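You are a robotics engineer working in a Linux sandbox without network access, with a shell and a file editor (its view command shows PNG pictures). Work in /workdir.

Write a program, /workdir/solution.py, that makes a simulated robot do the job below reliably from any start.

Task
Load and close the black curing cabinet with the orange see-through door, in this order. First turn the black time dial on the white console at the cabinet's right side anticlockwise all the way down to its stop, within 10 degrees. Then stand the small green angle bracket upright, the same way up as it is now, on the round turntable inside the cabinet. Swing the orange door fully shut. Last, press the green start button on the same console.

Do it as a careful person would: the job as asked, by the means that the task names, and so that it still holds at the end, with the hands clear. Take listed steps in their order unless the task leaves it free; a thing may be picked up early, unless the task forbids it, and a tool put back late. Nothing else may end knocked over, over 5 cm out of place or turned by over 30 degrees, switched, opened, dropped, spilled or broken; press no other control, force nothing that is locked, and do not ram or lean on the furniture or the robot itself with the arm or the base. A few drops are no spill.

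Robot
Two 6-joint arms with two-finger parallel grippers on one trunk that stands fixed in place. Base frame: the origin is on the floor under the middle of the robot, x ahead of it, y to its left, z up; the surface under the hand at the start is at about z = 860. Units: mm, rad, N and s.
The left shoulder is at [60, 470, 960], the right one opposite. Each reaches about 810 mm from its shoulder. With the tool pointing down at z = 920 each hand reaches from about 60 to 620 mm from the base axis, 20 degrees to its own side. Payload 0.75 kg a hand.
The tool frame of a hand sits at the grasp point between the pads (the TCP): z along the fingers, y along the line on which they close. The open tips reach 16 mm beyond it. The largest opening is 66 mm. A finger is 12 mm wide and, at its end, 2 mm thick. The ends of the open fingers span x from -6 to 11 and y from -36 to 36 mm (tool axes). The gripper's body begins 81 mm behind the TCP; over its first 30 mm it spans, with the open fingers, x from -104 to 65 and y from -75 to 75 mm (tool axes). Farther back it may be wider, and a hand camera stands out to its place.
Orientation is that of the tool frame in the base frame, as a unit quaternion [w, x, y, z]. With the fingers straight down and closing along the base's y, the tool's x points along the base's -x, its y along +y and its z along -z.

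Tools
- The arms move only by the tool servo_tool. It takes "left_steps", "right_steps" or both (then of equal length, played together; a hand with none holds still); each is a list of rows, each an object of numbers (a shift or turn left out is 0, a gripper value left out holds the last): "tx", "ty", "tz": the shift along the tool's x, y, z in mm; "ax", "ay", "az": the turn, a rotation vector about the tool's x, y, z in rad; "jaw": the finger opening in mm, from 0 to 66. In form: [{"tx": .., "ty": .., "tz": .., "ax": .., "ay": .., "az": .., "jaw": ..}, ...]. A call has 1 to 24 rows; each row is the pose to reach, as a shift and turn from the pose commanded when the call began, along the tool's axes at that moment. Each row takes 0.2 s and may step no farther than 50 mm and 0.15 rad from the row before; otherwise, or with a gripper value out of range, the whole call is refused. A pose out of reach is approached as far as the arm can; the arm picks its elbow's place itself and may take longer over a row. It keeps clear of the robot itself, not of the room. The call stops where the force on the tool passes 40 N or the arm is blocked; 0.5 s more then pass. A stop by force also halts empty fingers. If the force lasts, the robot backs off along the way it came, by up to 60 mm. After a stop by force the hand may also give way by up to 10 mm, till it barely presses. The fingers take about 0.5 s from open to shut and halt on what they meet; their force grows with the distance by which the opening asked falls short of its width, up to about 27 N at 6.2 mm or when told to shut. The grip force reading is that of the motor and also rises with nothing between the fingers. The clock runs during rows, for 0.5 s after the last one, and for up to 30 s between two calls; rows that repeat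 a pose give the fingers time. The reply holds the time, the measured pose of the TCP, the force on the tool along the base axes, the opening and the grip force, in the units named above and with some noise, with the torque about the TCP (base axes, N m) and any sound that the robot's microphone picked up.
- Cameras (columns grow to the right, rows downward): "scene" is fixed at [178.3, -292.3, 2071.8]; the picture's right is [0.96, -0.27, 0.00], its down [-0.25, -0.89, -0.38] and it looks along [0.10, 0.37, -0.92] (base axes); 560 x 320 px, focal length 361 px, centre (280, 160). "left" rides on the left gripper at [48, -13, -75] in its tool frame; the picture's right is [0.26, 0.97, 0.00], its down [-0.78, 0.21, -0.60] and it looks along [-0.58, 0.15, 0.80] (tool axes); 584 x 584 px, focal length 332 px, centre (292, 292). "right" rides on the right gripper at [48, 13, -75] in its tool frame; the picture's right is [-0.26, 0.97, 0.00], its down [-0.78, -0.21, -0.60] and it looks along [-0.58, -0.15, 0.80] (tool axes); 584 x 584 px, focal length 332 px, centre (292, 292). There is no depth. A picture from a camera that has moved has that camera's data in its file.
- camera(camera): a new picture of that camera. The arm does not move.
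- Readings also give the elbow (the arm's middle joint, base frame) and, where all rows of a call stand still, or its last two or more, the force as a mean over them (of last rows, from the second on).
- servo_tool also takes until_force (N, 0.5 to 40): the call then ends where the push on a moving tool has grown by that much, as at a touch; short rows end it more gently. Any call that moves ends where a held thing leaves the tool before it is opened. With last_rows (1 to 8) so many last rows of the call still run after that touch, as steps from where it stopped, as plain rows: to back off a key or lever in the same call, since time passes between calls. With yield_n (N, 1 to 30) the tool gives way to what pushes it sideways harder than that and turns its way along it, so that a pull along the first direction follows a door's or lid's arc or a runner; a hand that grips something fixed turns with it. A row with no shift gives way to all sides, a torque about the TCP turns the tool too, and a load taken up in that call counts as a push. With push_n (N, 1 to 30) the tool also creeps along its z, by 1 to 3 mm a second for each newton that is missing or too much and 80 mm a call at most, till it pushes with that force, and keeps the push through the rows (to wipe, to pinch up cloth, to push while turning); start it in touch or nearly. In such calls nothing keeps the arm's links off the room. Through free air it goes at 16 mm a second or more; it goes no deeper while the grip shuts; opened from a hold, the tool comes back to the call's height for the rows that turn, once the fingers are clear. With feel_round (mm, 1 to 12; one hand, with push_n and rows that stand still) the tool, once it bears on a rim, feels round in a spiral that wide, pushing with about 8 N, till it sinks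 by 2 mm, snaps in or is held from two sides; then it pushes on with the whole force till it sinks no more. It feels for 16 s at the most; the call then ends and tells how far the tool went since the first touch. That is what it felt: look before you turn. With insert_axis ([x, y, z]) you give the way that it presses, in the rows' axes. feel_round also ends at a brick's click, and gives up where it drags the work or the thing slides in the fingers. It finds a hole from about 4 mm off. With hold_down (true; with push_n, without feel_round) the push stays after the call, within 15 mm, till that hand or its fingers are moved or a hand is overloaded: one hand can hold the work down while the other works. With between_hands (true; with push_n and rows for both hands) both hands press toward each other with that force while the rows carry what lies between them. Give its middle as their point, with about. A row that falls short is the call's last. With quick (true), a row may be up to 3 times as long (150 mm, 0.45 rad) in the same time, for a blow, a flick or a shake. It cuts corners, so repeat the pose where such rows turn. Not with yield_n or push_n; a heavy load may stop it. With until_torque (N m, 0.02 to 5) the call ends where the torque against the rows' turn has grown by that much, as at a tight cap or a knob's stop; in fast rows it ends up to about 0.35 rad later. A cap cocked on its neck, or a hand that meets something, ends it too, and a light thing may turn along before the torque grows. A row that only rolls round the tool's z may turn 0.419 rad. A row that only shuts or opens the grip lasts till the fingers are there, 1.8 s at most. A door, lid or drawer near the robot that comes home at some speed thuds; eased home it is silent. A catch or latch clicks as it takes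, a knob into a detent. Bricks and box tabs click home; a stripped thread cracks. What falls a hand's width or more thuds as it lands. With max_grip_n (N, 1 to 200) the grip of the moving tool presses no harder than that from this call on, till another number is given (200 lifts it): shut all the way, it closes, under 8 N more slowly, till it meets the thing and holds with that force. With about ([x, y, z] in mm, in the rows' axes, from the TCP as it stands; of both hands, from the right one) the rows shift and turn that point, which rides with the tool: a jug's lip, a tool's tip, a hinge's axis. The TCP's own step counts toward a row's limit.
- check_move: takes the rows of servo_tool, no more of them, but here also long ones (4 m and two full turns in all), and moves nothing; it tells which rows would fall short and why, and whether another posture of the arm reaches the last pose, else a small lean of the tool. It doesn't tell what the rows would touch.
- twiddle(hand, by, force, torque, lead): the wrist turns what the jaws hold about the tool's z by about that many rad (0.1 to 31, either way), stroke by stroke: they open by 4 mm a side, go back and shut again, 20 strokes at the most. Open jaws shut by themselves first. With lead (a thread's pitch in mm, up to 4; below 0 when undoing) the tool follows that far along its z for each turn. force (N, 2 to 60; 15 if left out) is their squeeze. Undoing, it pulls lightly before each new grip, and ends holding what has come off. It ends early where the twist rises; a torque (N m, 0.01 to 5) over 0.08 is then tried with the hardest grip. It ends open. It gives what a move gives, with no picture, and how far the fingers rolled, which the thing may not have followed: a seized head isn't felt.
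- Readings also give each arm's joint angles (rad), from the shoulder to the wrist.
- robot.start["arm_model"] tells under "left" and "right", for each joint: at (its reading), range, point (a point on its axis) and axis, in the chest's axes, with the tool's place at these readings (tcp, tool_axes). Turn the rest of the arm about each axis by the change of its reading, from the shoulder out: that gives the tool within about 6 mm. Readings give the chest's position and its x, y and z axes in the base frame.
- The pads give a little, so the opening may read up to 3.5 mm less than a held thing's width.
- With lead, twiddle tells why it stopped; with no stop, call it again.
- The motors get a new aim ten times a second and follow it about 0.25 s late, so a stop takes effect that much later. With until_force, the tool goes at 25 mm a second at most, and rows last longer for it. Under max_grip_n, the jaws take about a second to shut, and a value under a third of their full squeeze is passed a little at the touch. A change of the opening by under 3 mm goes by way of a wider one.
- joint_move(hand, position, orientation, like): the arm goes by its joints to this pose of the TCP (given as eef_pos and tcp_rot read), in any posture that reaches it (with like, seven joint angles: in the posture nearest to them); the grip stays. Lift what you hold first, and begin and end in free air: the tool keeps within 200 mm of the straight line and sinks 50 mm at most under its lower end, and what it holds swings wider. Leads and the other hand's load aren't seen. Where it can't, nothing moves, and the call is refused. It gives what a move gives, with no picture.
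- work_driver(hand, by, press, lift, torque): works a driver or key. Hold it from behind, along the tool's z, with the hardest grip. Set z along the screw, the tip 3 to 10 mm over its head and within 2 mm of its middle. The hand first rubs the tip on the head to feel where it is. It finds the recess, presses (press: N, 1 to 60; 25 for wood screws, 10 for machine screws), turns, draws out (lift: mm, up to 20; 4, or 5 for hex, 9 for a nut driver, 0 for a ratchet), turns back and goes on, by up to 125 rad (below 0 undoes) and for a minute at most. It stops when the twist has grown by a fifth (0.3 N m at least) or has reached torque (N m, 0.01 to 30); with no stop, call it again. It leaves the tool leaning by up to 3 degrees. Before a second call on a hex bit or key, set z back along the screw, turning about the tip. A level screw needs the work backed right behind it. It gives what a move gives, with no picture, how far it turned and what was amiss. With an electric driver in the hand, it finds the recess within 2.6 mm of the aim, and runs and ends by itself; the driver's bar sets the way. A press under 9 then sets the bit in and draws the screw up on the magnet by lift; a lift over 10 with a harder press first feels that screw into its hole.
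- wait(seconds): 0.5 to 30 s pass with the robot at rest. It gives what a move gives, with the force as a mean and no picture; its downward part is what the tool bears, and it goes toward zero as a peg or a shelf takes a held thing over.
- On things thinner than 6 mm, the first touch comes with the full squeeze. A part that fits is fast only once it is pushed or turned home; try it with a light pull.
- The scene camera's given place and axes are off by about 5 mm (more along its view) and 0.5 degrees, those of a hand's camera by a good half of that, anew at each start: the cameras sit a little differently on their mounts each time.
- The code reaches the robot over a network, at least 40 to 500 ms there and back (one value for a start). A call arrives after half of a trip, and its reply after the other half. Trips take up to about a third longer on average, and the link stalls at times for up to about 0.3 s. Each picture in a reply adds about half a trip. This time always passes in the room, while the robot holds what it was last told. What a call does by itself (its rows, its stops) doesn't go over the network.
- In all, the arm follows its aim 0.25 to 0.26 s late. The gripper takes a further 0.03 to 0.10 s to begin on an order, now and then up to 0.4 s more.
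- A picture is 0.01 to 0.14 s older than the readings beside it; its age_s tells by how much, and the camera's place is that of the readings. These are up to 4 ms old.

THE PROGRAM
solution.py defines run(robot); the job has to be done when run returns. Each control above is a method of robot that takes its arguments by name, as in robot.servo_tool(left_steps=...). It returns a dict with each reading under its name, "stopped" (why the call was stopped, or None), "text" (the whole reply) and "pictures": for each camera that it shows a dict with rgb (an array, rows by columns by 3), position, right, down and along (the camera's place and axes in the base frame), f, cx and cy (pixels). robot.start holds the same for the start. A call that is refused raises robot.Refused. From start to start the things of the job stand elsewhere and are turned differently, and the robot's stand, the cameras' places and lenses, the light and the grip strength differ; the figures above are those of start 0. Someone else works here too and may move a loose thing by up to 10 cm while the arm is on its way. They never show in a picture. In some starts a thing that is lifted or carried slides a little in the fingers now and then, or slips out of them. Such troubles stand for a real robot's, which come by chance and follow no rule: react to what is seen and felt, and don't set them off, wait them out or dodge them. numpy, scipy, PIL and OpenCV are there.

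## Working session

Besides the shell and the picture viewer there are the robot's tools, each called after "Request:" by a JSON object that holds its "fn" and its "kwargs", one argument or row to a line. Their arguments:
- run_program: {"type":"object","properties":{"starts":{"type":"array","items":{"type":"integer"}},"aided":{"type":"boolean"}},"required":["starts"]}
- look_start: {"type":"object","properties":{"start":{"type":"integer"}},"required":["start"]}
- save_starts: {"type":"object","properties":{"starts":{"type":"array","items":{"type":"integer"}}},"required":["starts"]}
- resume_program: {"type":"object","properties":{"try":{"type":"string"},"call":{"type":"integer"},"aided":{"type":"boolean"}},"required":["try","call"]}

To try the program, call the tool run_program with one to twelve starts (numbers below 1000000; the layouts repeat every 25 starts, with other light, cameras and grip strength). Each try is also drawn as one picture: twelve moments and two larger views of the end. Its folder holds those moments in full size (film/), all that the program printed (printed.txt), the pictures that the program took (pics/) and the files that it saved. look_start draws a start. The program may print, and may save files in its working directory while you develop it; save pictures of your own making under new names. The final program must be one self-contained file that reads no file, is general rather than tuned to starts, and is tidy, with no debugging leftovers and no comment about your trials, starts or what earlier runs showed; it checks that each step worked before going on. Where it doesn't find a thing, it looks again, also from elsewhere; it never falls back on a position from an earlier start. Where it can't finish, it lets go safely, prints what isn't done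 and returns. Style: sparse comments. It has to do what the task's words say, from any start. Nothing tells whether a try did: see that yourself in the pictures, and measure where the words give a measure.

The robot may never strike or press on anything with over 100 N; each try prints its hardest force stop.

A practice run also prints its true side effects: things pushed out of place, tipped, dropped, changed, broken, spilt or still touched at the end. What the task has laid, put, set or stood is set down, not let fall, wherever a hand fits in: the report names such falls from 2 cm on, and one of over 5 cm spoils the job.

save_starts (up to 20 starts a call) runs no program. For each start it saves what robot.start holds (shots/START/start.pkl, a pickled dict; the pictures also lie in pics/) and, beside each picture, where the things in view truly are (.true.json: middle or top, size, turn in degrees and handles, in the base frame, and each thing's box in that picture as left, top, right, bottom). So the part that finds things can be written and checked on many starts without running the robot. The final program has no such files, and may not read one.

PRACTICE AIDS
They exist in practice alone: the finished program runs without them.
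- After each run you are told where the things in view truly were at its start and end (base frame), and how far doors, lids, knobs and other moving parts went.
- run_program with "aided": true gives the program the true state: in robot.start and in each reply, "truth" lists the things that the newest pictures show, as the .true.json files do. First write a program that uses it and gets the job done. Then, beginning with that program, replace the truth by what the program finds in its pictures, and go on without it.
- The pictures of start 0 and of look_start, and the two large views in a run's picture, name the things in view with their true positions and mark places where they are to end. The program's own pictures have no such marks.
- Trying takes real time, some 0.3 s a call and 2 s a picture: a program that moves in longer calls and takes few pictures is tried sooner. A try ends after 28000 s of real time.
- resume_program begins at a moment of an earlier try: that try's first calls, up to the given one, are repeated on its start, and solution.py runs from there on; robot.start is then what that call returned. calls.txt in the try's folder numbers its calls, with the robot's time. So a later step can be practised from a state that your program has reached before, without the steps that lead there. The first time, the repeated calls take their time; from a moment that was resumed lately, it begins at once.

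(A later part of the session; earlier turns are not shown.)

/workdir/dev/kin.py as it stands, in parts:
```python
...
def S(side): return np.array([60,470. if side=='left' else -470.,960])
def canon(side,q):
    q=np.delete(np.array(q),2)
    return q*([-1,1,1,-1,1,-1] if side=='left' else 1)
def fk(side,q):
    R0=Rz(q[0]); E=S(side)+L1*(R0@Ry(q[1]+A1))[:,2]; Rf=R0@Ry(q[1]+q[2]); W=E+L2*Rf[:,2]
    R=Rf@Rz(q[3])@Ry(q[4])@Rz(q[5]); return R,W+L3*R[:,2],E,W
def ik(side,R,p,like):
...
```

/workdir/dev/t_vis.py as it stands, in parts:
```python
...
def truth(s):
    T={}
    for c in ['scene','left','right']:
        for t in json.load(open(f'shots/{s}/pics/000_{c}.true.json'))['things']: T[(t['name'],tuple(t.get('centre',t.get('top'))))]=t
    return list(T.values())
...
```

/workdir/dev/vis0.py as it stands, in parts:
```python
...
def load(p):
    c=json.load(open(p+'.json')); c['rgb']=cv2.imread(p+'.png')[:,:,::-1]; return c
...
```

```bash
cd /workdir; cat src/b_vision.py; cat dev/t_vis.py; cat dev/kin.py; cat dev/base0.py; cat dev/m.py
```

```text
def outline(left, right, bottom, top, counts, bright_side, height):
    """Rows of x, y, outward normal, the normal's bright side and the edge's low and high z."""
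    rows = []
    for part in np.linspace(0.06, 0.94, counts[0]):
        x = left + part * (right - left)
        rows += [(x, bottom, 0, -1), (x, top, 0, 1)]
    for part in np.linspace(0.06, 0.94, counts[1]):
        y = bottom + part * (top - bottom)
        rows += [(left, y, -1, 0), (right, y, 1, 0)]
    return [row + (bright_side, 0, height) for row in rows]


def ring(x, radius, count, low, high):
    return [(x + radius * np.cos(a), radius * np.sin(a), np.cos(a), np.sin(a), 1, low, high)
            for a in np.arange(count) * 2 * np.pi / count]


CONSOLE_EDGES = np.array(outline(*FACE, (36, 24), -1, 0) + outline(*DISPLAY, (28, 8), 1, 0.2)
                         + outline(*SWITCH_PLATE, (5, 5), 1, 0.7) + ring(0, 13.65, 24, 0, 7.9)
                         + ring(BUTTON[X], 9, 16, 1.2, 7.1))

# A finger at +y, measured from its inner face: its silhouette's edges with their outward sides, and its hull.
FINGER_EDGES = (((9.1, 2.7, 15.4), (15.3, 15.6, -15), (1, 0, 0.2), 12),
                ((9.1, -0.2, 15.4), (-0.3, -0.2, 15.4), (0, 0, 1), 6),
                ((-0.3, -0.2, 15.4), (-11.5, 2.9, -15), (-1, 0, 0.2), 12))
FINGER_HULL = np.array([(x, y, z) for z, xs, ys in ((15.6, (-0.5, 9.3), (-0.3, 3)), (-15, (-11.5, 15.5), (-0.3, 16)),
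                                                    (-48, (-24, 23), (-0.3, 32)), (-66, (-26, 21), (-0.3, 32)))
                        for x in xs for y in ys])


def on_finger(points, jaw, side):
    return (np.asarray(points, float) + (0, jaw / 2, 0)) * (1, side, 1)


def console_edges(eye):
    flat, normal = CONSOLE_EDGES[:, :2], CONSOLE_EDGES[:, 2:4]
    faces_away = ((flat - eye[:2]) * normal).sum(1) > 0
    zero = np.zeros(len(flat))
    return (np.c_[flat, np.where(faces_away, CONSOLE_EDGES[:, 6], CONSOLE_EDGES[:, 5])],
            np.c_[-normal[:, 1], normal[:, 0], zero], np.c_[normal * CONSOLE_EDGES[:, 4:5], zero])


def finger_edges(jaw):
    rows = []
    for side, (first, last, outward, count) in product((1, -1), FINGER_EDGES):
        first, last = on_finger(first, jaw, side), on_finger(last, jaw, side)
        rows += [(first + part * (last - first), (last - first) / norm(last - first), outward)
                 for part in np.linspace(0.12, 0.88, count)]
    return tuple(np.array(column, float) for column in zip(*rows))


def camera_pose(picture):
    axes = np.c_[picture["right"], picture["down"], picture["along"]]
    return pose_of(Rotation.from_matrix(axes).as_rotvec(), picture["position"])


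def colour_mask(rgb, name):
    red, green, blue = np.moveaxis(cv2.GaussianBlur(rgb.astype(np.float32), (0, 0), 0.7), -1, 0)
    if name == "green":
        return (green > 1.2 * red + 4) & (green > 1.12 * blue + 3)
    if name == "yellow":
        return (green > 1.55 * blue + 8) & (red > 0.95 * green) & (red < 1.5 * green)
    if name == "orange":
        return (red > 1.7 * green + 4) & (red > 2.4 * blue + 6)
    return (blue > red + 35) & (green > red + 28) & (green > 0.72 * blue) & (blue > 0.95 * green) & (blue > 130)


class View:
    """A picture with its camera's pose; blind marks what the fingers hide."""

    def __init__(self, picture, pose):
        self.rgb = np.ascontiguousarray(picture["rgb"])
        self.pose = pose
        self.focal = picture["f"]
        self.centre = np.array([picture["cx"], picture["cy"]]) - 0.5
        self.blind = np.zeros(self.rgb.shape[:2], np.uint8)

    def project(self, points, pose=None):
        seen = apply(inv(self.pose if pose is None else pose), points)
        return seen[..., :2] / np.maximum(seen[..., 2:], 5) * self.focal + self.centre

    def at_height(self, pixel, height):
        ray = self.pose[:3, :3] @ np.r_[(pixel - self.centre) / self.focal, 1]
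        return self.pose[:3, 3] + ray * (height - self.pose[Z, 3]) / min(ray[Z], -1e-3)

    def scale_at(self, point):
        return self.focal / max(apply(inv(self.pose), point)[Z], 5)

    def cover(self, pixels):
        mask = np.zeros_like(self.blind)
        cv2.fillConvexPoly(mask, cv2.convexHull(np.round(np.clip(pixels, -2e4, 2e4)).astype(np.int32)), 1)
        return mask

    def hide_fingers(self, mount, jaw):
        hidden = sum(self.cover(self.project(on_finger(FINGER_HULL, jaw, side), mount)) for side in (1, -1))
        self.blind = cv2.dilate(hidden, np.ones((9, 9), np.uint8))

    def sample(self, image, pixels, outside=np.nan):
        return map_coordinates(image, [pixels[..., 1], pixels[..., 0]], order=1, cval=outside)

    def shows(self, pixels):
        return self.sample(self.blind.astype(np.float32), pixels, 1.0) < 0.01

    def blobs(self, colour, gap=3):
        mask = cv2.morphologyEx(colour_mask(self.rgb, colour).astype(np.uint8), cv2.MORPH_CLOSE,
                                np.ones((gap, gap), np.uint8))
        count, labels, stats, middles = cv2.connectedComponentsWithStats(mask)
        return labels, [(i, stats[i, cv2.CC_STAT_AREA], middles[i]) for i in range(1, count)
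                        if stats[i, cv2.CC_STAT_AREA] >= 12]

    def find_steps(self, grey, pixels, normals, reach):
        """The strongest dark-to-bright step along each normal: its offset and its height."""
        wide = 3 if reach < 5 else 5
        along = np.arange(-2 * reach - wide, 2 * reach + wide + 1) / 2
        profile = self.sample(grey, pixels[:, None] + normals[:, None] * along[:, None])
        total = np.cumsum(np.nan_to_num(profile), 1)
        step = (total[:, 2 * wide:] - 2 * total[:, wide:-wide] + total[:, :-2 * wide]) / wide
        along = along[wide:-wide] + 0.25
        best = np.clip((step * (1 - 0.3 * (along / reach) ** 2)).argmax(1), 1, len(along) - 2)
        before, peak, after = (step[np.arange(len(best)), best + k] for k in (-1, 0, 1))
        fine = np.clip((before - after) / (2 * np.minimum(before - 2 * peak + after, -1e-6)), -1, 1)
        return along[best] + fine / 2, np.where(np.isnan(profile).any(1), 0, peak)

    def fit_edges(self, grey, edges, pose, spread):
        """Refines a camera pose on a model's edges. Gives it with its information, hits and visible edges."""
        first, prior = pose, np.diag(1 / np.square(spread))
        for reach in (22, 12, 6, 3, 2):
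            points, tangents, bright = edges(pose[:3, 3])
            pixels = self.project(points, pose)
            normals = (self.project(points + tangents, pose) - pixels)[:, ::-1] * (-1, 1)
            normals /= norm(normals, axis=1, keepdims=True) + 1e-9
            normals *= np.sign(((self.project(points + bright, pose) - pixels) * normals).sum(1, keepdims=True))
            offset, height = self.find_steps(grey, pixels, normals, reach)
            found = pixels + normals * offset[:, None]
            usable = (height > 25) & self.shows(found)
            for count in range(7):
                miss = ((self.project(points, pose) - found) * normals).sum(1)
                seen = apply(inv(pose), points)
                depth = np.maximum(seen[:, 2:], 5)
                slope = np.c_[normals, -(normals * seen[:, :2]).sum(1) / depth[:, 0]] * self.focal / depth
                slope = slope @ pose[:3, :3].T
                jacobian = np.c_[np.cross(slope, points - pose[:3, 3]), -slope]
                scale = max(reach / 3 * 0.75 ** count, 0.4)
                weight = usable / (1 + (miss / scale) ** 2) ** 2 / scale ** 2
                information = jacobian.T @ (jacobian * weight[:, None]) + prior
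                pull = jacobian.T @ (weight * miss) + prior @ difference(pose, first)
                pose = nudge(pose, -np.linalg.solve(information, pull))
        return pose, information, (usable & (abs(miss) < 1)).sum(), self.shows(pixels).sum()

    def fit_mount(self, mount, jaw):
        """The camera's pose on the tool as the fingertips show it, and the share of their edges seen."""
        grey = cv2.GaussianBlur(np.minimum(self.rgb.max(2), 110).astype(np.float32), (0, 0), 0.6)
        edges = finger_edges(jaw)
        fits = [self.fit_edges(grey, lambda eye: edges, nudge(mount, np.array([0, 0, 0, x, y, 0])),
                               [1e-4] * 3 + [4] * 3) for x, y in ((0, 0), (3, 3), (3, -3), (-3, 3), (-3, -3))]
        pose, _, hits, _ = max(fits, key=lambda fit: fit[2])
        return pose, hits / len(edges[0])

    def fit_console(self):
        """The camera's pose before the console's face and its covariance, or None."""
        grey = cv2.GaussianBlur(self.rgb.min(2).astype(np.float32), (0, 0), 0.6)
        expected = inv(PANEL) @ self.pose
        best = None
        for x, y in sorted(product(range(-48, 49, 16), range(-32, 33, 16)), key=norm):
            fit = self.fit_edges(grey, console_edges, shift(x, y, 0) @ expected, [0.06] * 3 + [30] * 3)
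            if best is None or fit[2] > best[2]:
                best = fit
            if best[2] > max(0.75 * best[3], 100):
                break
        pose, information, hits, visible = best
        if hits < max(0.6 * visible, 90) or norm(difference(pose, expected)[:3]) > 0.25:
            return None
        return pose, inv(information)

    def display_places(self):
        """Where a lit display may be, likeliest first."""
        height = apply(PANEL, (0, 59, 0))[Z]
        found = []
        for _, area, middle in self.blobs("cyan", gap=max(3, self.rgb.shape[0] // 50))[1]:
            place = self.at_height(middle, height)
            size = area / self.scale_at(place) ** 2
            if 150 < size < 6000:
                found.append((size, place))
        return [place for _, place in sorted(found, key=lambda item: -item[0])]

    def dial_angle(self):
        """The white pointer's angle, clockwise from up, or None."""
        angles = np.arange(-180, 180) * DEG
        along = np.linspace(4.5, 11.5, 6)
        poses = PANEL @ spin(Z, -angles)

        def shade(x, y):
            pixels = self.project(apply(poses, np.c_[np.full(6, x), y, np.full(6, RIB_TOP)]))
            return np.where(self.shows(pixels), self.sample(grey, pixels), np.nan).mean(1)

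        grey = self.rgb.min(2).astype(np.float32)
        dark = np.max([shade(-2.9, along), shade(2.9, along), shade(0, 3 - along)], axis=0)
        contrast = np.nan_to_num(shade(0, along) - dark)
        if contrast.max() < 35:
            return None
        strong = np.maximum(contrast - 0.6 * contrast.max(), 0)
        return np.angle((strong * np.exp(1j * angles)).sum())

    def door_angle(self):
        """The angle at which the door covers the orange pixels best, or None."""
        vote = np.where(self.blind, 0, np.where(colour_mask(self.rgb, "orange"), 1, -1))
        leaf = [(3, y, z) for y in np.linspace(0, -DOOR_WIDTH, 12) for z in np.linspace(DOOR_BOTTOM, DOOR_TOP, 12)]
        angles = np.arange(-3, 110, 0.5) * DEG
        scores = []
        for points in apply(door_pose(angles), leaf):
            points = points[apply(inv(self.pose), points)[:, Z] > 25]
            scores.append(vote[self.cover(self.project(points)) > 0].sum() if len(points) else 0)
        return angles[np.argmax(scores)] if max(scores) > 2000 else None

    def bracket_places(self, colour):
        """Places of bracket-sized patches on the bench or in the cabinet, biggest first."""
        found = []
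        for _, area, middle in self.blobs(colour)[1]:
            place = self.at_height(middle, 16)
            if in_cabinet(place):
                place = self.at_height(middle, PLATE[Z] + 16)
            size = area / self.scale_at(place) ** 2
            on_bench = BENCH_EDGE - 30 < place[X] < -25 or (place[X] < 60 and -230 < place[Y] < -125)
            if 450 < size < 5000 and (on_bench and abs(place[Y]) < 700 or in_cabinet(place) and place[X] < 200):
                found.append((size, place))
        return [place for _, place in sorted(found, key=lambda item: -item[0])]

    def bracket_outline(self, colour, place, within):
        """Points on the unhidden convex outline of the patch nearest to a place, or None."""
        labels, blobs = self.blobs(colour)
        scale, pixel = self.scale_at(place), self.project(place)
        near = [(norm(middle - pixel), label) for label, area, middle in blobs
                if area > 450 * scale ** 2 and norm(middle - pixel) < within * scale]
        if not near:
            return None
        patch = (labels == min(near)[1]).astype(np.uint8)
        corners = cv2.convexHull(cv2.findNonZero(patch))[:, 0].astype(float)
        corners = np.vstack([corners, corners[:1]])
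        run = np.r_[0, np.cumsum(norm(np.diff(corners, axis=0), axis=1))]
        stops = np.linspace(0, run[-1], 80, endpoint=False)
        points = np.c_[np.interp(stops, run, corners[:, 0]), np.interp(stops, run, corners[:, 1])]
        hidden = cv2.dilate(self.blind, np.ones((5, 5), np.uint8), borderValue=1).astype(np.float32)
        gap = cv2.distanceTransform(1 - patch, cv2.DIST_L2, 3)
        points = points[(self.sample(hidden, points, 1.0) < 0.01) & (self.sample(gap, points) < 3 * scale)]
        return points if len(points) > 30 else None

    def fit_bracket(self, points, pose, spread):
        """Fits a bracket's silhouette, free by spread along its own axes. Gives the pose and the miss in mm."""
        scale = self.scale_at(pose[:3, 3])
        middle = shift(0, 0, 16)

        def moved(change):
            return pose @ middle @ pose_of(change[:3], change[3:]) @ inv(middle)

        def misses(change):
            corners = self.project(apply(moved(change * spread), BRACKET))
            hull = corners[cv2.convexHull(corners.astype(np.float32), returnPoints=False)[:, 0]]
            normals = (np.roll(hull, -1, 0) - hull)[:, ::-1] * (1, -1)
            normals /= norm(normals, axis=1, keepdims=True) + 1e-9
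            return np.r_[(points @ normals.T - (hull * normals).sum(1)).max(1) / scale, change]

        fit = least_squares(misses, np.zeros(6), loss="soft_l1", max_nfev=25, ftol=1e-3, diff_step=1e-3)
        return moved(fit.x * spread), np.sqrt(np.mean(fit.fun[:-6] ** 2) + np.sum(fit.x ** 2) / len(points))

    def find_bracket(self, colour, place, within, upright=np.eye(4)):
        """The best fitting pose of a bracket that rests near a place and its miss, or None."""
        points = self.bracket_outline(colour, place, within)
        if points is None:
            return None
        floor = place[Z] - 16
        x, y, _ = self.at_height((points.min(0) + points.max(0)) / 2, place[Z])
        spread = np.array([0.01, 0.01, 0.6, 25, 25, 3])
        fits = [self.fit_bracket(points, shift(x, y, floor) @ spin(Z, heading), spread)
                for heading in np.arange(12) * 30 * DEG]
        return min(fits, key=lambda fit: fit[1])
import sys,pickle,json,time; sys.path.insert(0,'/tmp')
from ab import *
np.set_printoptions(suppress=True,linewidth=200)
def truth(s):
    T={}
    for c in ['scene','left','right']:
        for t in json.load(open(f'shots/{s}/pics/000_{c}.true.json'))['things']: T[(t['name'],tuple(t.get('centre',t.get('top'))))]=t
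    return list(T.values())
if __name__=='__main__':
  for s in range(40):
    d=pickle.load(open(f'shots/{s}/start.pkl','rb')); th=truth(s)
    D=np.array([t for t in th if t['name']=='curing cabinet time dial'][0]['pivot'])-[0,0,58]
    br=[t for t in th if t['name']=='resin bracket' and t['yaw'] not in(-95,-88)][0]
    line=f'{s:2d}'
    for c in ['scene','left','right']:
        v=View(d['pictures'][c],shift(*-D)@camera_pose(d['pictures'][c]))
        line+=f' |{c[0]} '+' '.join(str((p[:2]-apply(PANEL,(-12,59,0))[:2]).round().astype(int)) for p in v.display_places())
        if c=='scene':
            line+=' G'+' '.join(str((p[:2]+D[:2]-br['centre'][:2]).round().astype(int)) for p in v.bracket_places('green')); continue
        tool=pose_of(Rotation.from_quat(np.roll(d[c+'_tcp_rot'],-1)).as_rotvec(),d[c+'_eef_pos']); m0=inv(tool)@camera_pose(d['pictures'][c])
        m,share=v.fit_mount(m0,66); v.hide_fingers(m,66); line+=' m%.2f'%share
        f=v.fit_console()
        if f:
            v.pose=PANEL@f[0]; a=v.dial_angle(); line+=' dial %s'%(a and round(a/DEG))
            r=v.find_bracket('green',np.array(br['centre'])-D-[0,0,2],40)
            if r: line+=' B%s %.0f miss %.2f'%((r[0][:3,3]+D-br['centre']+[0,0,18]).round(1),wrap(heading_of(r[0])-(br['yaw']+90)*DEG)/DEG,r[1])
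        a=v.door_angle(); line+=' door %s'%(a and round(a/DEG))
    print(line)
import numpy as np
from scipy.spatial.transform import Rotation as Rot
def rot(v): return Rot.from_rotvec(v).as_matrix()
def rvec(R): return Rot.from_matrix(R).as_rotvec()
def Rz(a): c,s=np.cos(a),np.sin(a); return np.array([[c,-s,0],[s,c,0],[0,0,1.]])
def Ry(a): c,s=np.cos(a),np.sin(a); return np.array([[c,0,s],[0,1.,0],[-s,0,c]])
L1=np.hypot(60,300); A1=np.arctan2(60,300); L2=300.; L3=199.8
def S(side): return np.array([60,470. if side=='left' else -470.,960])
def canon(side,q):
    q=np.delete(np.array(q),2)
    return q*([-1,1,1,-1,1,-1] if side=='left' else 1)
def fk(side,q):
    R0=Rz(q[0]); E=S(side)+L1*(R0@Ry(q[1]+A1))[:,2]; Rf=R0@Ry(q[1]+q[2]); W=E+L2*Rf[:,2]
    R=Rf@Rz(q[3])@Ry(q[4])@Rz(q[5]); return R,W+L3*R[:,2],E,W
def ik(side,R,p,like):
    W=p-L3*R[:,2]-S(side); d=np.linalg.norm(W); q0=np.arctan2(W[1],W[0]); a=np.arctan2(np.hypot(*W[:2]),W[2])
    b=np.arccos((L1**2+d*d-L2**2)/(2*L1*d)); c=np.arccos((L2**2+d*d-L1**2)/(2*L2*d))
    q1=a-b-A1; q2=a+c-q1; M=(Rz(q0)@Ry(a+c)).T@R
    best=None
    for s in (1,-1):
        w=np.array([np.arctan2(s*M[1,2],s*M[0,2]),s*np.arccos(M[2,2]),np.arctan2(s*M[2,1],-s*M[2,0])])
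        if best is None or abs(w-like[3:]).sum()<abs(best-like[3:]).sum(): best=w
    return np.r_[q0,q1,q2,best]
import numpy as np, time, pickle
from scipy.spatial.transform import Rotation as Rot
def q2R(q): return Rot.from_quat([q[1],q[2],q[3],q[0]]).as_matrix()
def toolR(yaw,pitch,roll=0):
    yaw,pitch,roll=np.radians([yaw,pitch,roll])
    z=np.array([np.cos(pitch),0,-np.sin(pitch)]); y=np.array([0,1.,0]); R=np.c_[np.cross(y,z),y,z]
    return Rot.from_rotvec([0,0,yaw]).as_matrix()@R@Rot.from_rotvec([0,0,roll]).as_matrix()
LOG=[]
class Arm:
    def __init__(s,robot,side):
        s.r=robot; s.side=side; s.last=robot.start
        s.R,s.p=s.meas()
    def meas(s): return q2R(s.last[s.side+'_tcp_rot']),np.array(s.last[s.side+'_eef_pos'])
    def go(s,R,p,jaw=None,v=30,w=0.12,hold=0,tag='',**kw):
        p=np.array(p,float)
        d=s.R.T@(p-s.p); a=Rot.from_matrix(s.R.T@R).as_rotvec()
        n=int(max(1,np.ceil(np.linalg.norm(d)/v),np.ceil(np.linalg.norm(a)/w)))
        if n+hold>24:
            s.go(s.R@Rot.from_rotvec(a/2).as_matrix(),(p+s.p)/2,jaw,v,w,0,tag,**kw); return s.go(R,p,jaw,v,w,hold,tag,**kw)
        rows=[]
        for i in list(range(1,n+1))+[n]*hold:
            r=dict(zip(['tx','ty','tz','ax','ay','az'],map(float,np.r_[d,a]*i/n)))
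            if jaw is not None: r['jaw']=jaw
            rows.append(r)
        s.last=s.r.servo_tool(**{s.side+'_steps':rows},**kw)
        s.R,s.p=R,p
        Rm,pm=s.meas()
        print(tag,s.side,'t',s.last['clock'],'cmd',p.round(),'err',(pm-p).round(1),np.degrees(Rot.from_matrix(Rm@R.T).as_rotvec()).round(1),'F',s.last[s.side+'_ft_force'],'q',s.last[s.side+'_joint angles'],s.last['stopped'],list(s.last.get('pictures',{})))
        return s.last
    def shot(s,tag=''):
        r=s.r.camera(camera=s.side); LOG.append((tag,s.side,s.last,r)); return r
def truth(robot,name):
    return [t for t in robot.start['truth'] if name in t['name']]
import sys,numpy as np,cv2,glob,os
# m.py out ncol scale files...
out,nc,sc=sys.argv[1],int(sys.argv[2]),float(sys.argv[3]); ims=[]
for f in sys.argv[4:]:
    im=cv2.imread(f)
    if ('left' in f or 'right' in f) and im.shape[0]==im.shape[1]: im=np.ascontiguousarray(im[::-1,::-1])
    im=cv2.resize(im,None,fx=sc,fy=sc,interpolation=cv2.INTER_CUBIC if sc>1 else cv2.INTER_AREA)
    cv2.putText(im,os.path.basename(f)[:-4],(5,16),0,0.5,(0,255,255),1); ims.append(im)
h=max(i.shape[0] for i in ims); w=max(i.shape[1] for i in ims)
ims=[np.pad(i,((0,h-i.shape[0]),(0,w-i.shape[1]),(0,0))) for i in ims]
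while len(ims)%nc: ims.append(ims[0]*0)
cv2.imwrite(out,np.vstack([np.hstack(ims[i:i+nc]) for i in range(0,len(ims),nc)]))
```

View /workdir/start0/pics/000_scene.png

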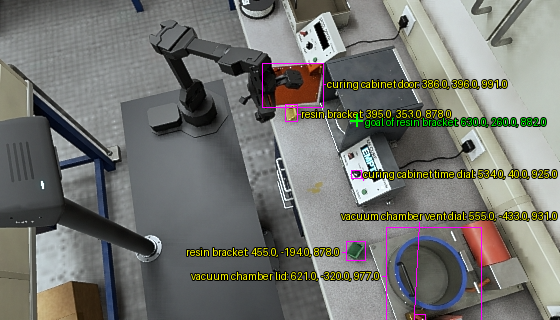

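```bash
cd /workdir; cat src/a_geometry.py src/b_vision.py > /tmp/ab.py; cat > dev/layouts.py <<'E'
import sys; sys.path.insert(0,'dev')
from t_vis import *
for s in range(25):
    d=pickle.load(open(f'shots/{s}/start.pkl','rb')); th=truth(s)
    D=np.array([t for t in th if t['name']=='curing cabinet time dial'][0]['pivot'])-[0,0,58]
    brs=[t for t in th if t['name']=='resin bracket']
    print(s,D[:2],' '.join(f"({t['centre'][0]-D[0]:.0f},{t['centre'][1]-D[1]:.0f},{t['yaw']})" for t in brs),'L',(np.array(d['left_eef_pos'])-D).round(),'R',(np.array(d['right_eef_pos'])-D).round(), d['chest position'])
names={}
for s in range(25):
    th=truth(s); D=np.array([t for t in th if t['name']=='curing cabinet time dial'][0]['pivot'])-[0,0,58]
    for t in th:
        if t['name']=='resin bracket': continue
        c=t.get('centre',t.get('top'))
        names.setdefault(t['name'],set()).add((tuple((np.array(c)-D).round().astype(int).tolist()),tuple(t.get('size',[]))))
for k,v in names.items(): print(k,list(v)[:4],len(v))
E
python dev/layouts.py; ls runs/005_start2/pics | head -40
```

```text
0 [542.  40.] (-87,-234,-143.0) (-147,313,-95.0) L [-274.  191.  295.] R [-160. -684.  239.] [0.0, 0.1, 959.8]
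1 [ 542. -260.] (-103,36,-24.0) (-115,430,-95.0) (-115,610,-88.0) L [-254.  295.  248.] R [-236.  -24.  252.] [-0.1, 0.0, 960.0]
2 [ 492. -310.] (-204,25,157.0) (-46,610,-88.0) L [-192.  780.  298.] R [-227.  -14.  322.] [0.1, -0.1, 959.9]
3 [492. -10.] (-141,11,42.0) (-147,537,-95.0) L [-201.  212.  250.] R [-191. -460.  298.] [-0.1, 0.1, 960.0]
4 [ 542. -310.] (-176,-85,58.0) (-147,474,-88.0) (-147,294,-95.0) L [-145.  780.  248.] R [-282.  -51.  251.] [0.1, -0.1, 960.1]
5 [ 492. -210.] (-121,184,15.0) (-147,565,-95.0) L [-205.  254.  249.] R [-194.   18.  272.] [0.1, 0.2, 959.9]
6 [ 592. -360.] (-85,-155,-120.0) (-147,569,-88.0) L [-291.  830.  298.] R [-276.  -84.  316.] [0.0, -0.0, 960.2]
7 [492. -10.] (-181,-37,-97.0) (-147,480,-95.0) L [-199.  210.  250.] R [-204.  -29.  248.] [0.1, -0.1, 960.1]
8 [ 492. -310.] (-153,161,-69.0) (-147,718,-88.0) (-147,538,-95.0) L [-191.  780.  298.] R [-211.   -0.  329.] [-0.0, -0.1, 959.9]
9 [ 592. -310.] (-95,42,109.0) (-147,682,-88.0) (-147,502,-95.0) L [-195.  781.  247.] R [-251.  -78.  252.] [-0.3, -0.1, 960.0]
10 [ 492. -210.] (-123,-20,-162.0) (-147,473,-95.0) L [-203.  244.  248.] R [-205.    3.  251.] [-0.1, 0.0, 960.1]
11 [ 542. -260.] (-159,-76,-20.0) (-147,656,-88.0) (-147,476,-95.0) L [-146.  730.  246.] R [-214.    1.  250.] [0.1, 0.1, 960.1]
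12 [ 592. -310.] (-98,-3,17.0) (-147,480,-95.0) (-147,660,-88.0) L [-304.  343.  248.] R [-299.   11.  323.] [-0.2, 0.0, 960.2]
13 [ 492. -210.] (-95,-165,-13.0) (-147,565,-88.0) (-147,385,-95.0) L [-95. 680. 246.] R [-161.  -47.  251.] [-0.2, -0.1, 959.7]
14 [ 592. -310.] (-168,155,138.0) (-147,505,-95.0) L [-304.  344.  252.] R [-286.   24.  252.] [0.0, -0.1, 959.8]
15 [ 592. -310.] (-172,75,-54.0) (-147,568,-88.0) L [-195.  781.  246.] R [-282.   29.  251.] [-0.0, 0.0, 960.1]
16 [ 592. -310.] (-145,55,135.0) (-75,610,-88.0) L [-291.  780.  298.] R [-268.  -63.  308.] [0.0, 0.1, 960.1]
17 [ 542. -260.] (-132,-81,21.0) (-180,610,-88.0) L [-253.  293.  251.] R [-220.   -7.  251.] [-0.0, -0.0, 960.0]
18 [ 492. -210.] (-99,3,176.0) (-76,430,-95.0) (-76,610,-88.0) L [-208.  268.  249.] R [-196.   15.  250.] [0.1, 0.0, 959.9]
19 [ 492. -310.] (-87,105,-72.0) (-147,711,-88.0) (-147,531,-95.0) L [-192.  780.  298.] R [-194.  -65.  322.] [-0.0, -0.1, 960.0]
20 [ 542. -260.] (-152,-34,98.0) (-147,664,-88.0) (-147,484,-95.0) L [-241.  730.  298.] R [-226.  -15.  301.] [0.2, -0.2, 960.1]
21 [642. -60.] (-95,-270,142.0) (-147,304,-95.0) L [-326.  221.  250.] R [-380.  -65.  251.] [-0.1, 0.2, 959.9]
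22 [ 492. -210.] (-112,4,-58.0) (-147,531,-95.0) L [-204.  250.  248.] R [-169.  -55.  251.] [-0.0, -0.1, 959.9]
23 [ 542. -260.] (-112,-122,143.0) (-59,610,-88.0) L [-242.  730.  298.] R [-243.  -33.  315.] [0.2, 0.0, 960.1]
24 [ 542. -260.] (-161,-69,114.0) (-147,248,-95.0) (-147,428,-88.0) L [-145.  729.  268.] R [-263.   41.  273.] [0.0, -0.0, 960.1]
curing cabinet time dial [((-8, 0, 65), ())] 1
curing cabinet turntable plate [((88, 220, 22), (120.0, 120.0))] 1
curing cabinet door [((-156, 356, 131), ())] 1
silicone mould [((-142, -680, 19), (70.0, 60.0, 38.0)), ((-142, -570, 19), (70.0, 60.0, 38.0))] 2
motor mount [((-147, -910, 10), (44.0, 44.0, 20.0)), ((-147, -1000, 10), (44.0, 44.0, 20.0))] 2
vacuum chamber vent dial [((13, -473, 71), ())] 1
insert press ram [((28, -975, 167), ())] 1
curing cabinet power switch [((-6, 67, 71), ())] 1
vacuum chamber lid [((79, -360, 117), ())] 1
curing cabinet start button [((-4, -67, 61), ())] 1
filament dryer heat dial [((-1, 560, 61), ())] 1
curing cabinet turntable [((88, 220, 18), ())] 1
filament dryer power switch [((-8, 627, 60), ()), ((-7, 627, 60), ())] 2
filament spool [((-137, 880, 25), (160.0, 160.0, 50.0))] 1
filament dryer lid [((85, 775, 91), ())] 1
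vacuum chamber pump switch [((-29, -565, 65), ())] 1
filament dryer start button [((2, 493, 57), ())] 1
filament printer stop button [((-35, 1027, 67), ())] 1
filament printer start button [((-35, 1090, 67), ())] 1
000_left.json
000_left.png
000_right.json
000_right.png
000_scene.json
000_scene.png
005_right.json
005_right.png
008_right.json
008_right.png
010_right.json
010_right.png
012_right.json
012_right.png
015_right.json
015_right.png
017_right.json
017_right.png
019_right.json
019_right.png
022_right.json
022_right.png
024_right.json
024_right.png
026_right.json
026_right.png
029_right.json
029_right.png
031_right.json
031_right.png
033_right.json
033_right.png
036_right.json
036_right.png
038_right.json
038_right.png
040_right.json
040_right.png
042_right.json
042_right.png
```

```bash
cd /workdir; python dev/m.py /tmp/a.png 4 0.6 runs/005_start2/pics/0{05,10,15,19,24,29,33,38}_right.png; python dev/m.py /tmp/b.png 2 1.4 shots/{4,21,24,14}/pics/000_scene.png; nproc
```

```text
2
```

View /tmp/a.png

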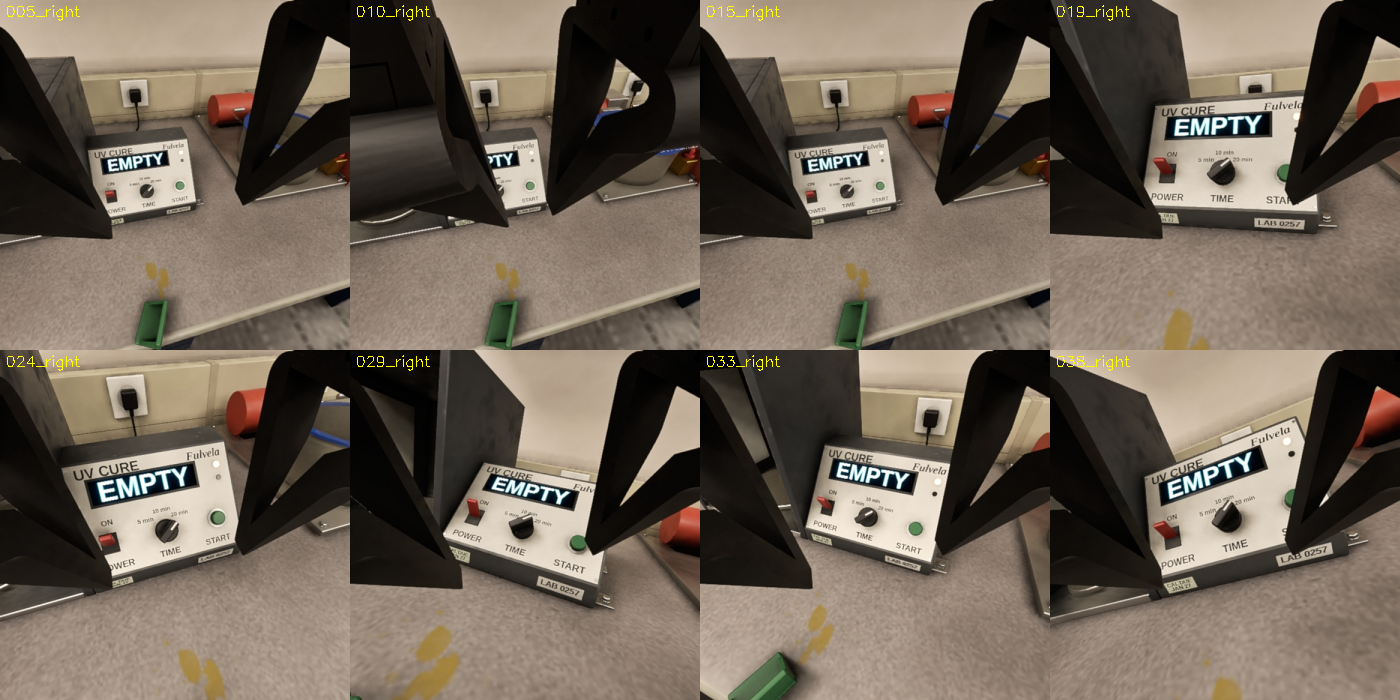

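View /tmp/b.png

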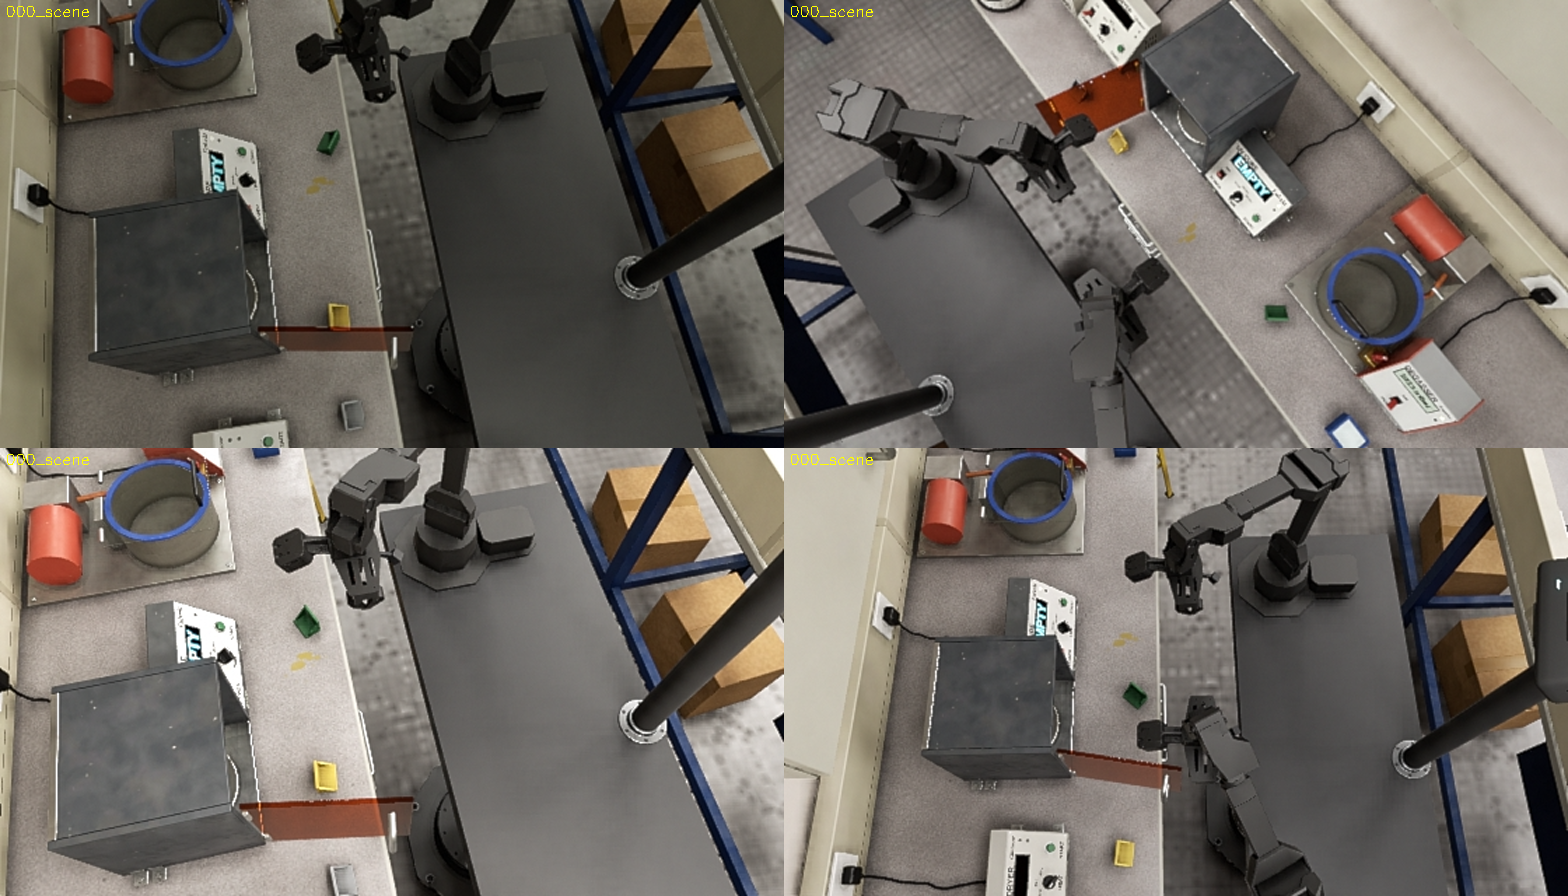

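```bash
cd /workdir; tail -n +45 solution.py | head -70; python - <<'E'
import pickle
d=pickle.load(open('runs/005_start2/log.pkl','rb'))
print(type(d),[ (type(x),len(x)) for x in d]); print(d[1][0][:3] if isinstance(d[1][0],tuple) else d[1][0]); 
m=d[1][3]
print([type(x) for x in m]); print([x for x in m if isinstance(x,dict)][0]['text'])
E
```

```text
    B.go(B.R,B.p+[0,0,60]); A.go(A.R,A.p+[0,0,50])
    B.go(toolR(0,90),[250,500*sg,1200])
    p=D+[-220,0,230]; A.last=robot.joint_move(hand=A.side,position=[float(x) for x in p],orientation=R2q(toolR(0,80))); A.R,A.p=toolR(0,80),p
    print(A.last['text']); A.shot()
    for j in (44,22,0,66): go(A.R,A.p,jaw=j,hold=3); A.shot('jaw%d'%j)
    rng=np.random.default_rng(int(abs(D[0]+D[1])))
    for i in range(16):
        yaw=rng.uniform(-15,35)*sg; pitch=rng.uniform(50,88); roll=rng.uniform(-30,30); d=rng.uniform(110,200)
        Rm=toolR(yaw,pitch,roll)
        look=Rm@[-.58,-.15*sg,.8]
        p=D+[0,-5,15]-look*(d+90)-Rm@[48,13*sg,-75]
        p[2]=max(p[2],960); p[0]=min(p[0],D[0]-85)
        go(Rm,p); A.shot()
    go(toolR(0,70),D+n*140); A.shot()
    for d in (100,70): go(toolR(0,42,50),D+n*d); A.shot()
    for dd in ([0,0,3],[0,0,3],[0,0,3],[0,0,3],[0,0,-3],[0,0,-3],[0,0,-3],[0,0,-3],[0,3,0],[0,3,0],[0,3,0],[0,-3,0],[0,-3,0],[0,-3,0],[0,-3,0],[-3,0,0],[-3,0,0],[-3,0,0],[-3,0,0],[-3,0,0]):
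        go(A.R,A.p+dd,tag='small')
    A.shot()
    r=robot.wait(seconds=3); print(r['text'])
    go(toolR(0,42,-50),D+n*90); A.shot()
    go(toolR(0,70),D+n*140)
    go(toolR(10*sg,70),D+[-190,150,140]); A.shot()
    go(toolR(10*sg,50),D+[-170,170,100]); A.shot()
    pickle.dump((LOG,MOV,robot.start),open('log.pkl','wb'))
<class 'tuple'> [(<class 'list'>, 28), (<class 'list'>, 47), (<class 'dict'>, 24)]
('right', array([[-0.98480775,  0.        ,  0.17364818],
       [ 0.        ,  1.        ,  0.        ],
       [-0.17364818,  0.        , -0.98480775]]), array([ 272., -310., 1148.]))
[<class 'str'>, <class 'numpy.ndarray'>, <class 'numpy.ndarray'>, <class 'dict'>]
clock: 11.5
left_eef_pos: [251.4, 499.4, 1197.0]
left_tcp_rot: [-0.006, -0.002, 1.0, -0.002]
left_ft_force: [6.7, -0.5, 6.7]
left_mean force: [7.08, 0.05, 7.15]
left_moment: [0.0, 0.23, 0.05]
left_grip_width: 66.1
left_gripper_force: 0.1
left_joint angles: [-0.154, -0.426, 0.0, 1.515, 0.002, 2.065, -0.148]
left_elbow: [-6.6, 460.8, 1255.8]
right_eef_pos: [274.2, -307.6, 1141.2]
right_tcp_rot: [0.076, -0.003, 0.997, -0.008]
right_ft_force: [4.0, 3.8, 0.0]
right_mean force: [4.45, 3.44, 0.67]
right_moment: [0.03, -0.15, -0.01]
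right_grip_width: 65.7
right_gripper_force: 0.0
right_joint angles: [0.731, -0.337, 0.0, 1.651, -0.113, 1.723, 0.702]
right_elbow: [32.4, -498.3, 1262.6]
right joints allow a turn about the tool's z of: [2.269, -3.665]
chest position: [0.1, -0.1, 959.9]
chest axes: [[1.0, 0.0, 0.0], [0.0, 1.0, 0.0], [0.0, 0.0, 1.0]]
```

```bash
cd /workdir; cat > /tmp/lag.py <<'E'
import pickle,sys; sys.path.insert(0,'dev')
from kin import *
np.set_printoptions(suppress=True,linewidth=200,precision=1)
rows=[]
for s in (2,11,12):
    LOG,MOV,st=pickle.load(open(f'runs/005_start{s}/log.pkl','rb'))
    prev=None
    for side,R,p,r in MOV:
        q=canon(side,r[side+'_joint angles']); qc=ik(side,R,p,q)
        if prev is not None:
            _,P,E,W=fk(side,q); G=W+0.45*(P-W); u=np.array([np.cos(q[0]),np.sin(q[0]),0])
            rows.append((s,q-prev,q-qc,(G-S(side))@u,(G-E)@u,q))
        prev=q
for j in range(6):
  for sg in (1,-1):
    sel=[r for r in rows if r[1][j]*sg>0.06]
    y=np.array([r[2][j] for r in sel])*1e3; x=np.array([r[3 if j<2 else 4] for r in sel]); ss=np.array([r[0] for r in sel])
    A=np.c_[np.ones(len(x)),x]; c=np.linalg.lstsq(A,y,rcond=None)[0]
    print(j,sg,len(y),'mean %.1f sd %.1f'%(y.mean(),y.std()),'fit %.1f %.4f'%tuple(c),'res %.1f'%(y-A@c).std(),[round(y[ss==s].mean(),1) for s in (2,11,12)], 'x',x.min().round(),x.max().round())
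    if j==1: print(np.c_[x,y,ss][np.argsort(x)].T)
E
python /tmp/lag.py
```

```text
0 1 29 mean -3.9 sd 3.0 fit -6.8 0.0074 res 2.9 [np.float64(-4.6), np.float64(-3.3), np.float64(-3.7)] x 263.0 459.0
0 -1 21 mean 4.5 sd 2.9 fit 18.9 -0.0391 res 2.1 [np.float64(6.7), np.float64(3.1), np.float64(4.1)] x 266.0 449.0
1 1 21 mean 2.0 sd 4.4 fit -5.7 0.0195 res 4.3 [np.float64(1.7), np.float64(3.4), np.float64(0.6)] x 315.0 459.0
[[314.7 315.  322.9 331.2 357.4 369.7 383.  389.2 400.9 402.6 408.5 410.8 422.4 424.1 434.1 435.9 437.  441.5 443.1 450.6 459.3]
 [ -3.1   2.3   0.1  -4.4  -1.9  16.4   2.4   1.5  -1.4   5.2   3.6   4.7  -3.5   0.5   2.6   8.3   0.8   4.5   2.1  -0.3   2.5]
 [  2.    2.    2.    2.    2.    2.    2.   11.   11.   11.   12.   11.   12.   12.   11.   11.   12.   11.   11.   12.   12. ]]
1 -1 22 mean 25.5 sd 11.4 fit 33.8 -0.0243 res 11.4 [np.float64(30.3), np.float64(21.1), np.float64(25.5)] x 243.0 439.0
[[243.  263.3 265.9 281.  289.1 298.  311.  325.8 330.1 332.9 333.4 344.3 361.  364.8 378.3 378.5 387.3 406.3 410.2 412.6 412.8 439.3]
 [ 27.2  28.1  28.6  27.1  33.2  34.   29.6   7.3  32.   34.2  34.8   9.3   3.5  39.1  21.7  31.5   5.9   5.2  20.5  29.3  37.5  40.2]
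 [  2.    2.    2.    2.    2.    2.   11.   11.   11.    2.   12.   12.   11.   12.   11.   11.   11.   12.   12.   12.   11.   12. ]]
2 1 31 mean -6.3 sd 4.4 fit 66.6 -0.2303 res 4.1 [np.float64(-5.7), np.float64(-7.0), np.float64(-6.3)] x 301.0 329.0
2 -1 27 mean 15.3 sd 6.5 fit 110.9 -0.3045 res 6.3 [np.float64(12.0), np.float64(16.1), np.float64(17.3)] x 302.0 323.0
3 1 24 mean -4.4 sd 5.6 fit 27.8 -0.1026 res 5.6 [np.float64(-3.5), np.float64(-3.2), np.float64(-7.1)] x 301.0 326.0
3 -1 31 mean 9.6 sd 7.9 fit -68.1 0.2465 res 7.7 [np.float64(10.9), np.float64(10.2), np.float64(7.7)] x 301.0 329.0
4 1 26 mean -5.5 sd 4.6 fit -102.8 0.3098 res 4.2 [np.float64(-5.8), np.float64(-5.2), np.float64(-5.6)] x 302.0 323.0
4 -1 30 mean 7.8 sd 6.0 fit -58.0 0.2077 res 5.8 [np.float64(8.1), np.float64(7.6), np.float64(7.7)] x 301.0 329.0
5 1 37 mean -8.8 sd 6.3 fit 73.4 -0.2608 res 6.1 [np.float64(-7.2), np.float64(-9.9), np.float64(-9.6)] x 301.0 328.0
5 -1 24 mean 5.9 sd 6.8 fit 12.3 -0.0203 res 6.8 [np.float64(5.7), np.float64(6.3), np.float64(5.7)] x 301.0 323.0
```

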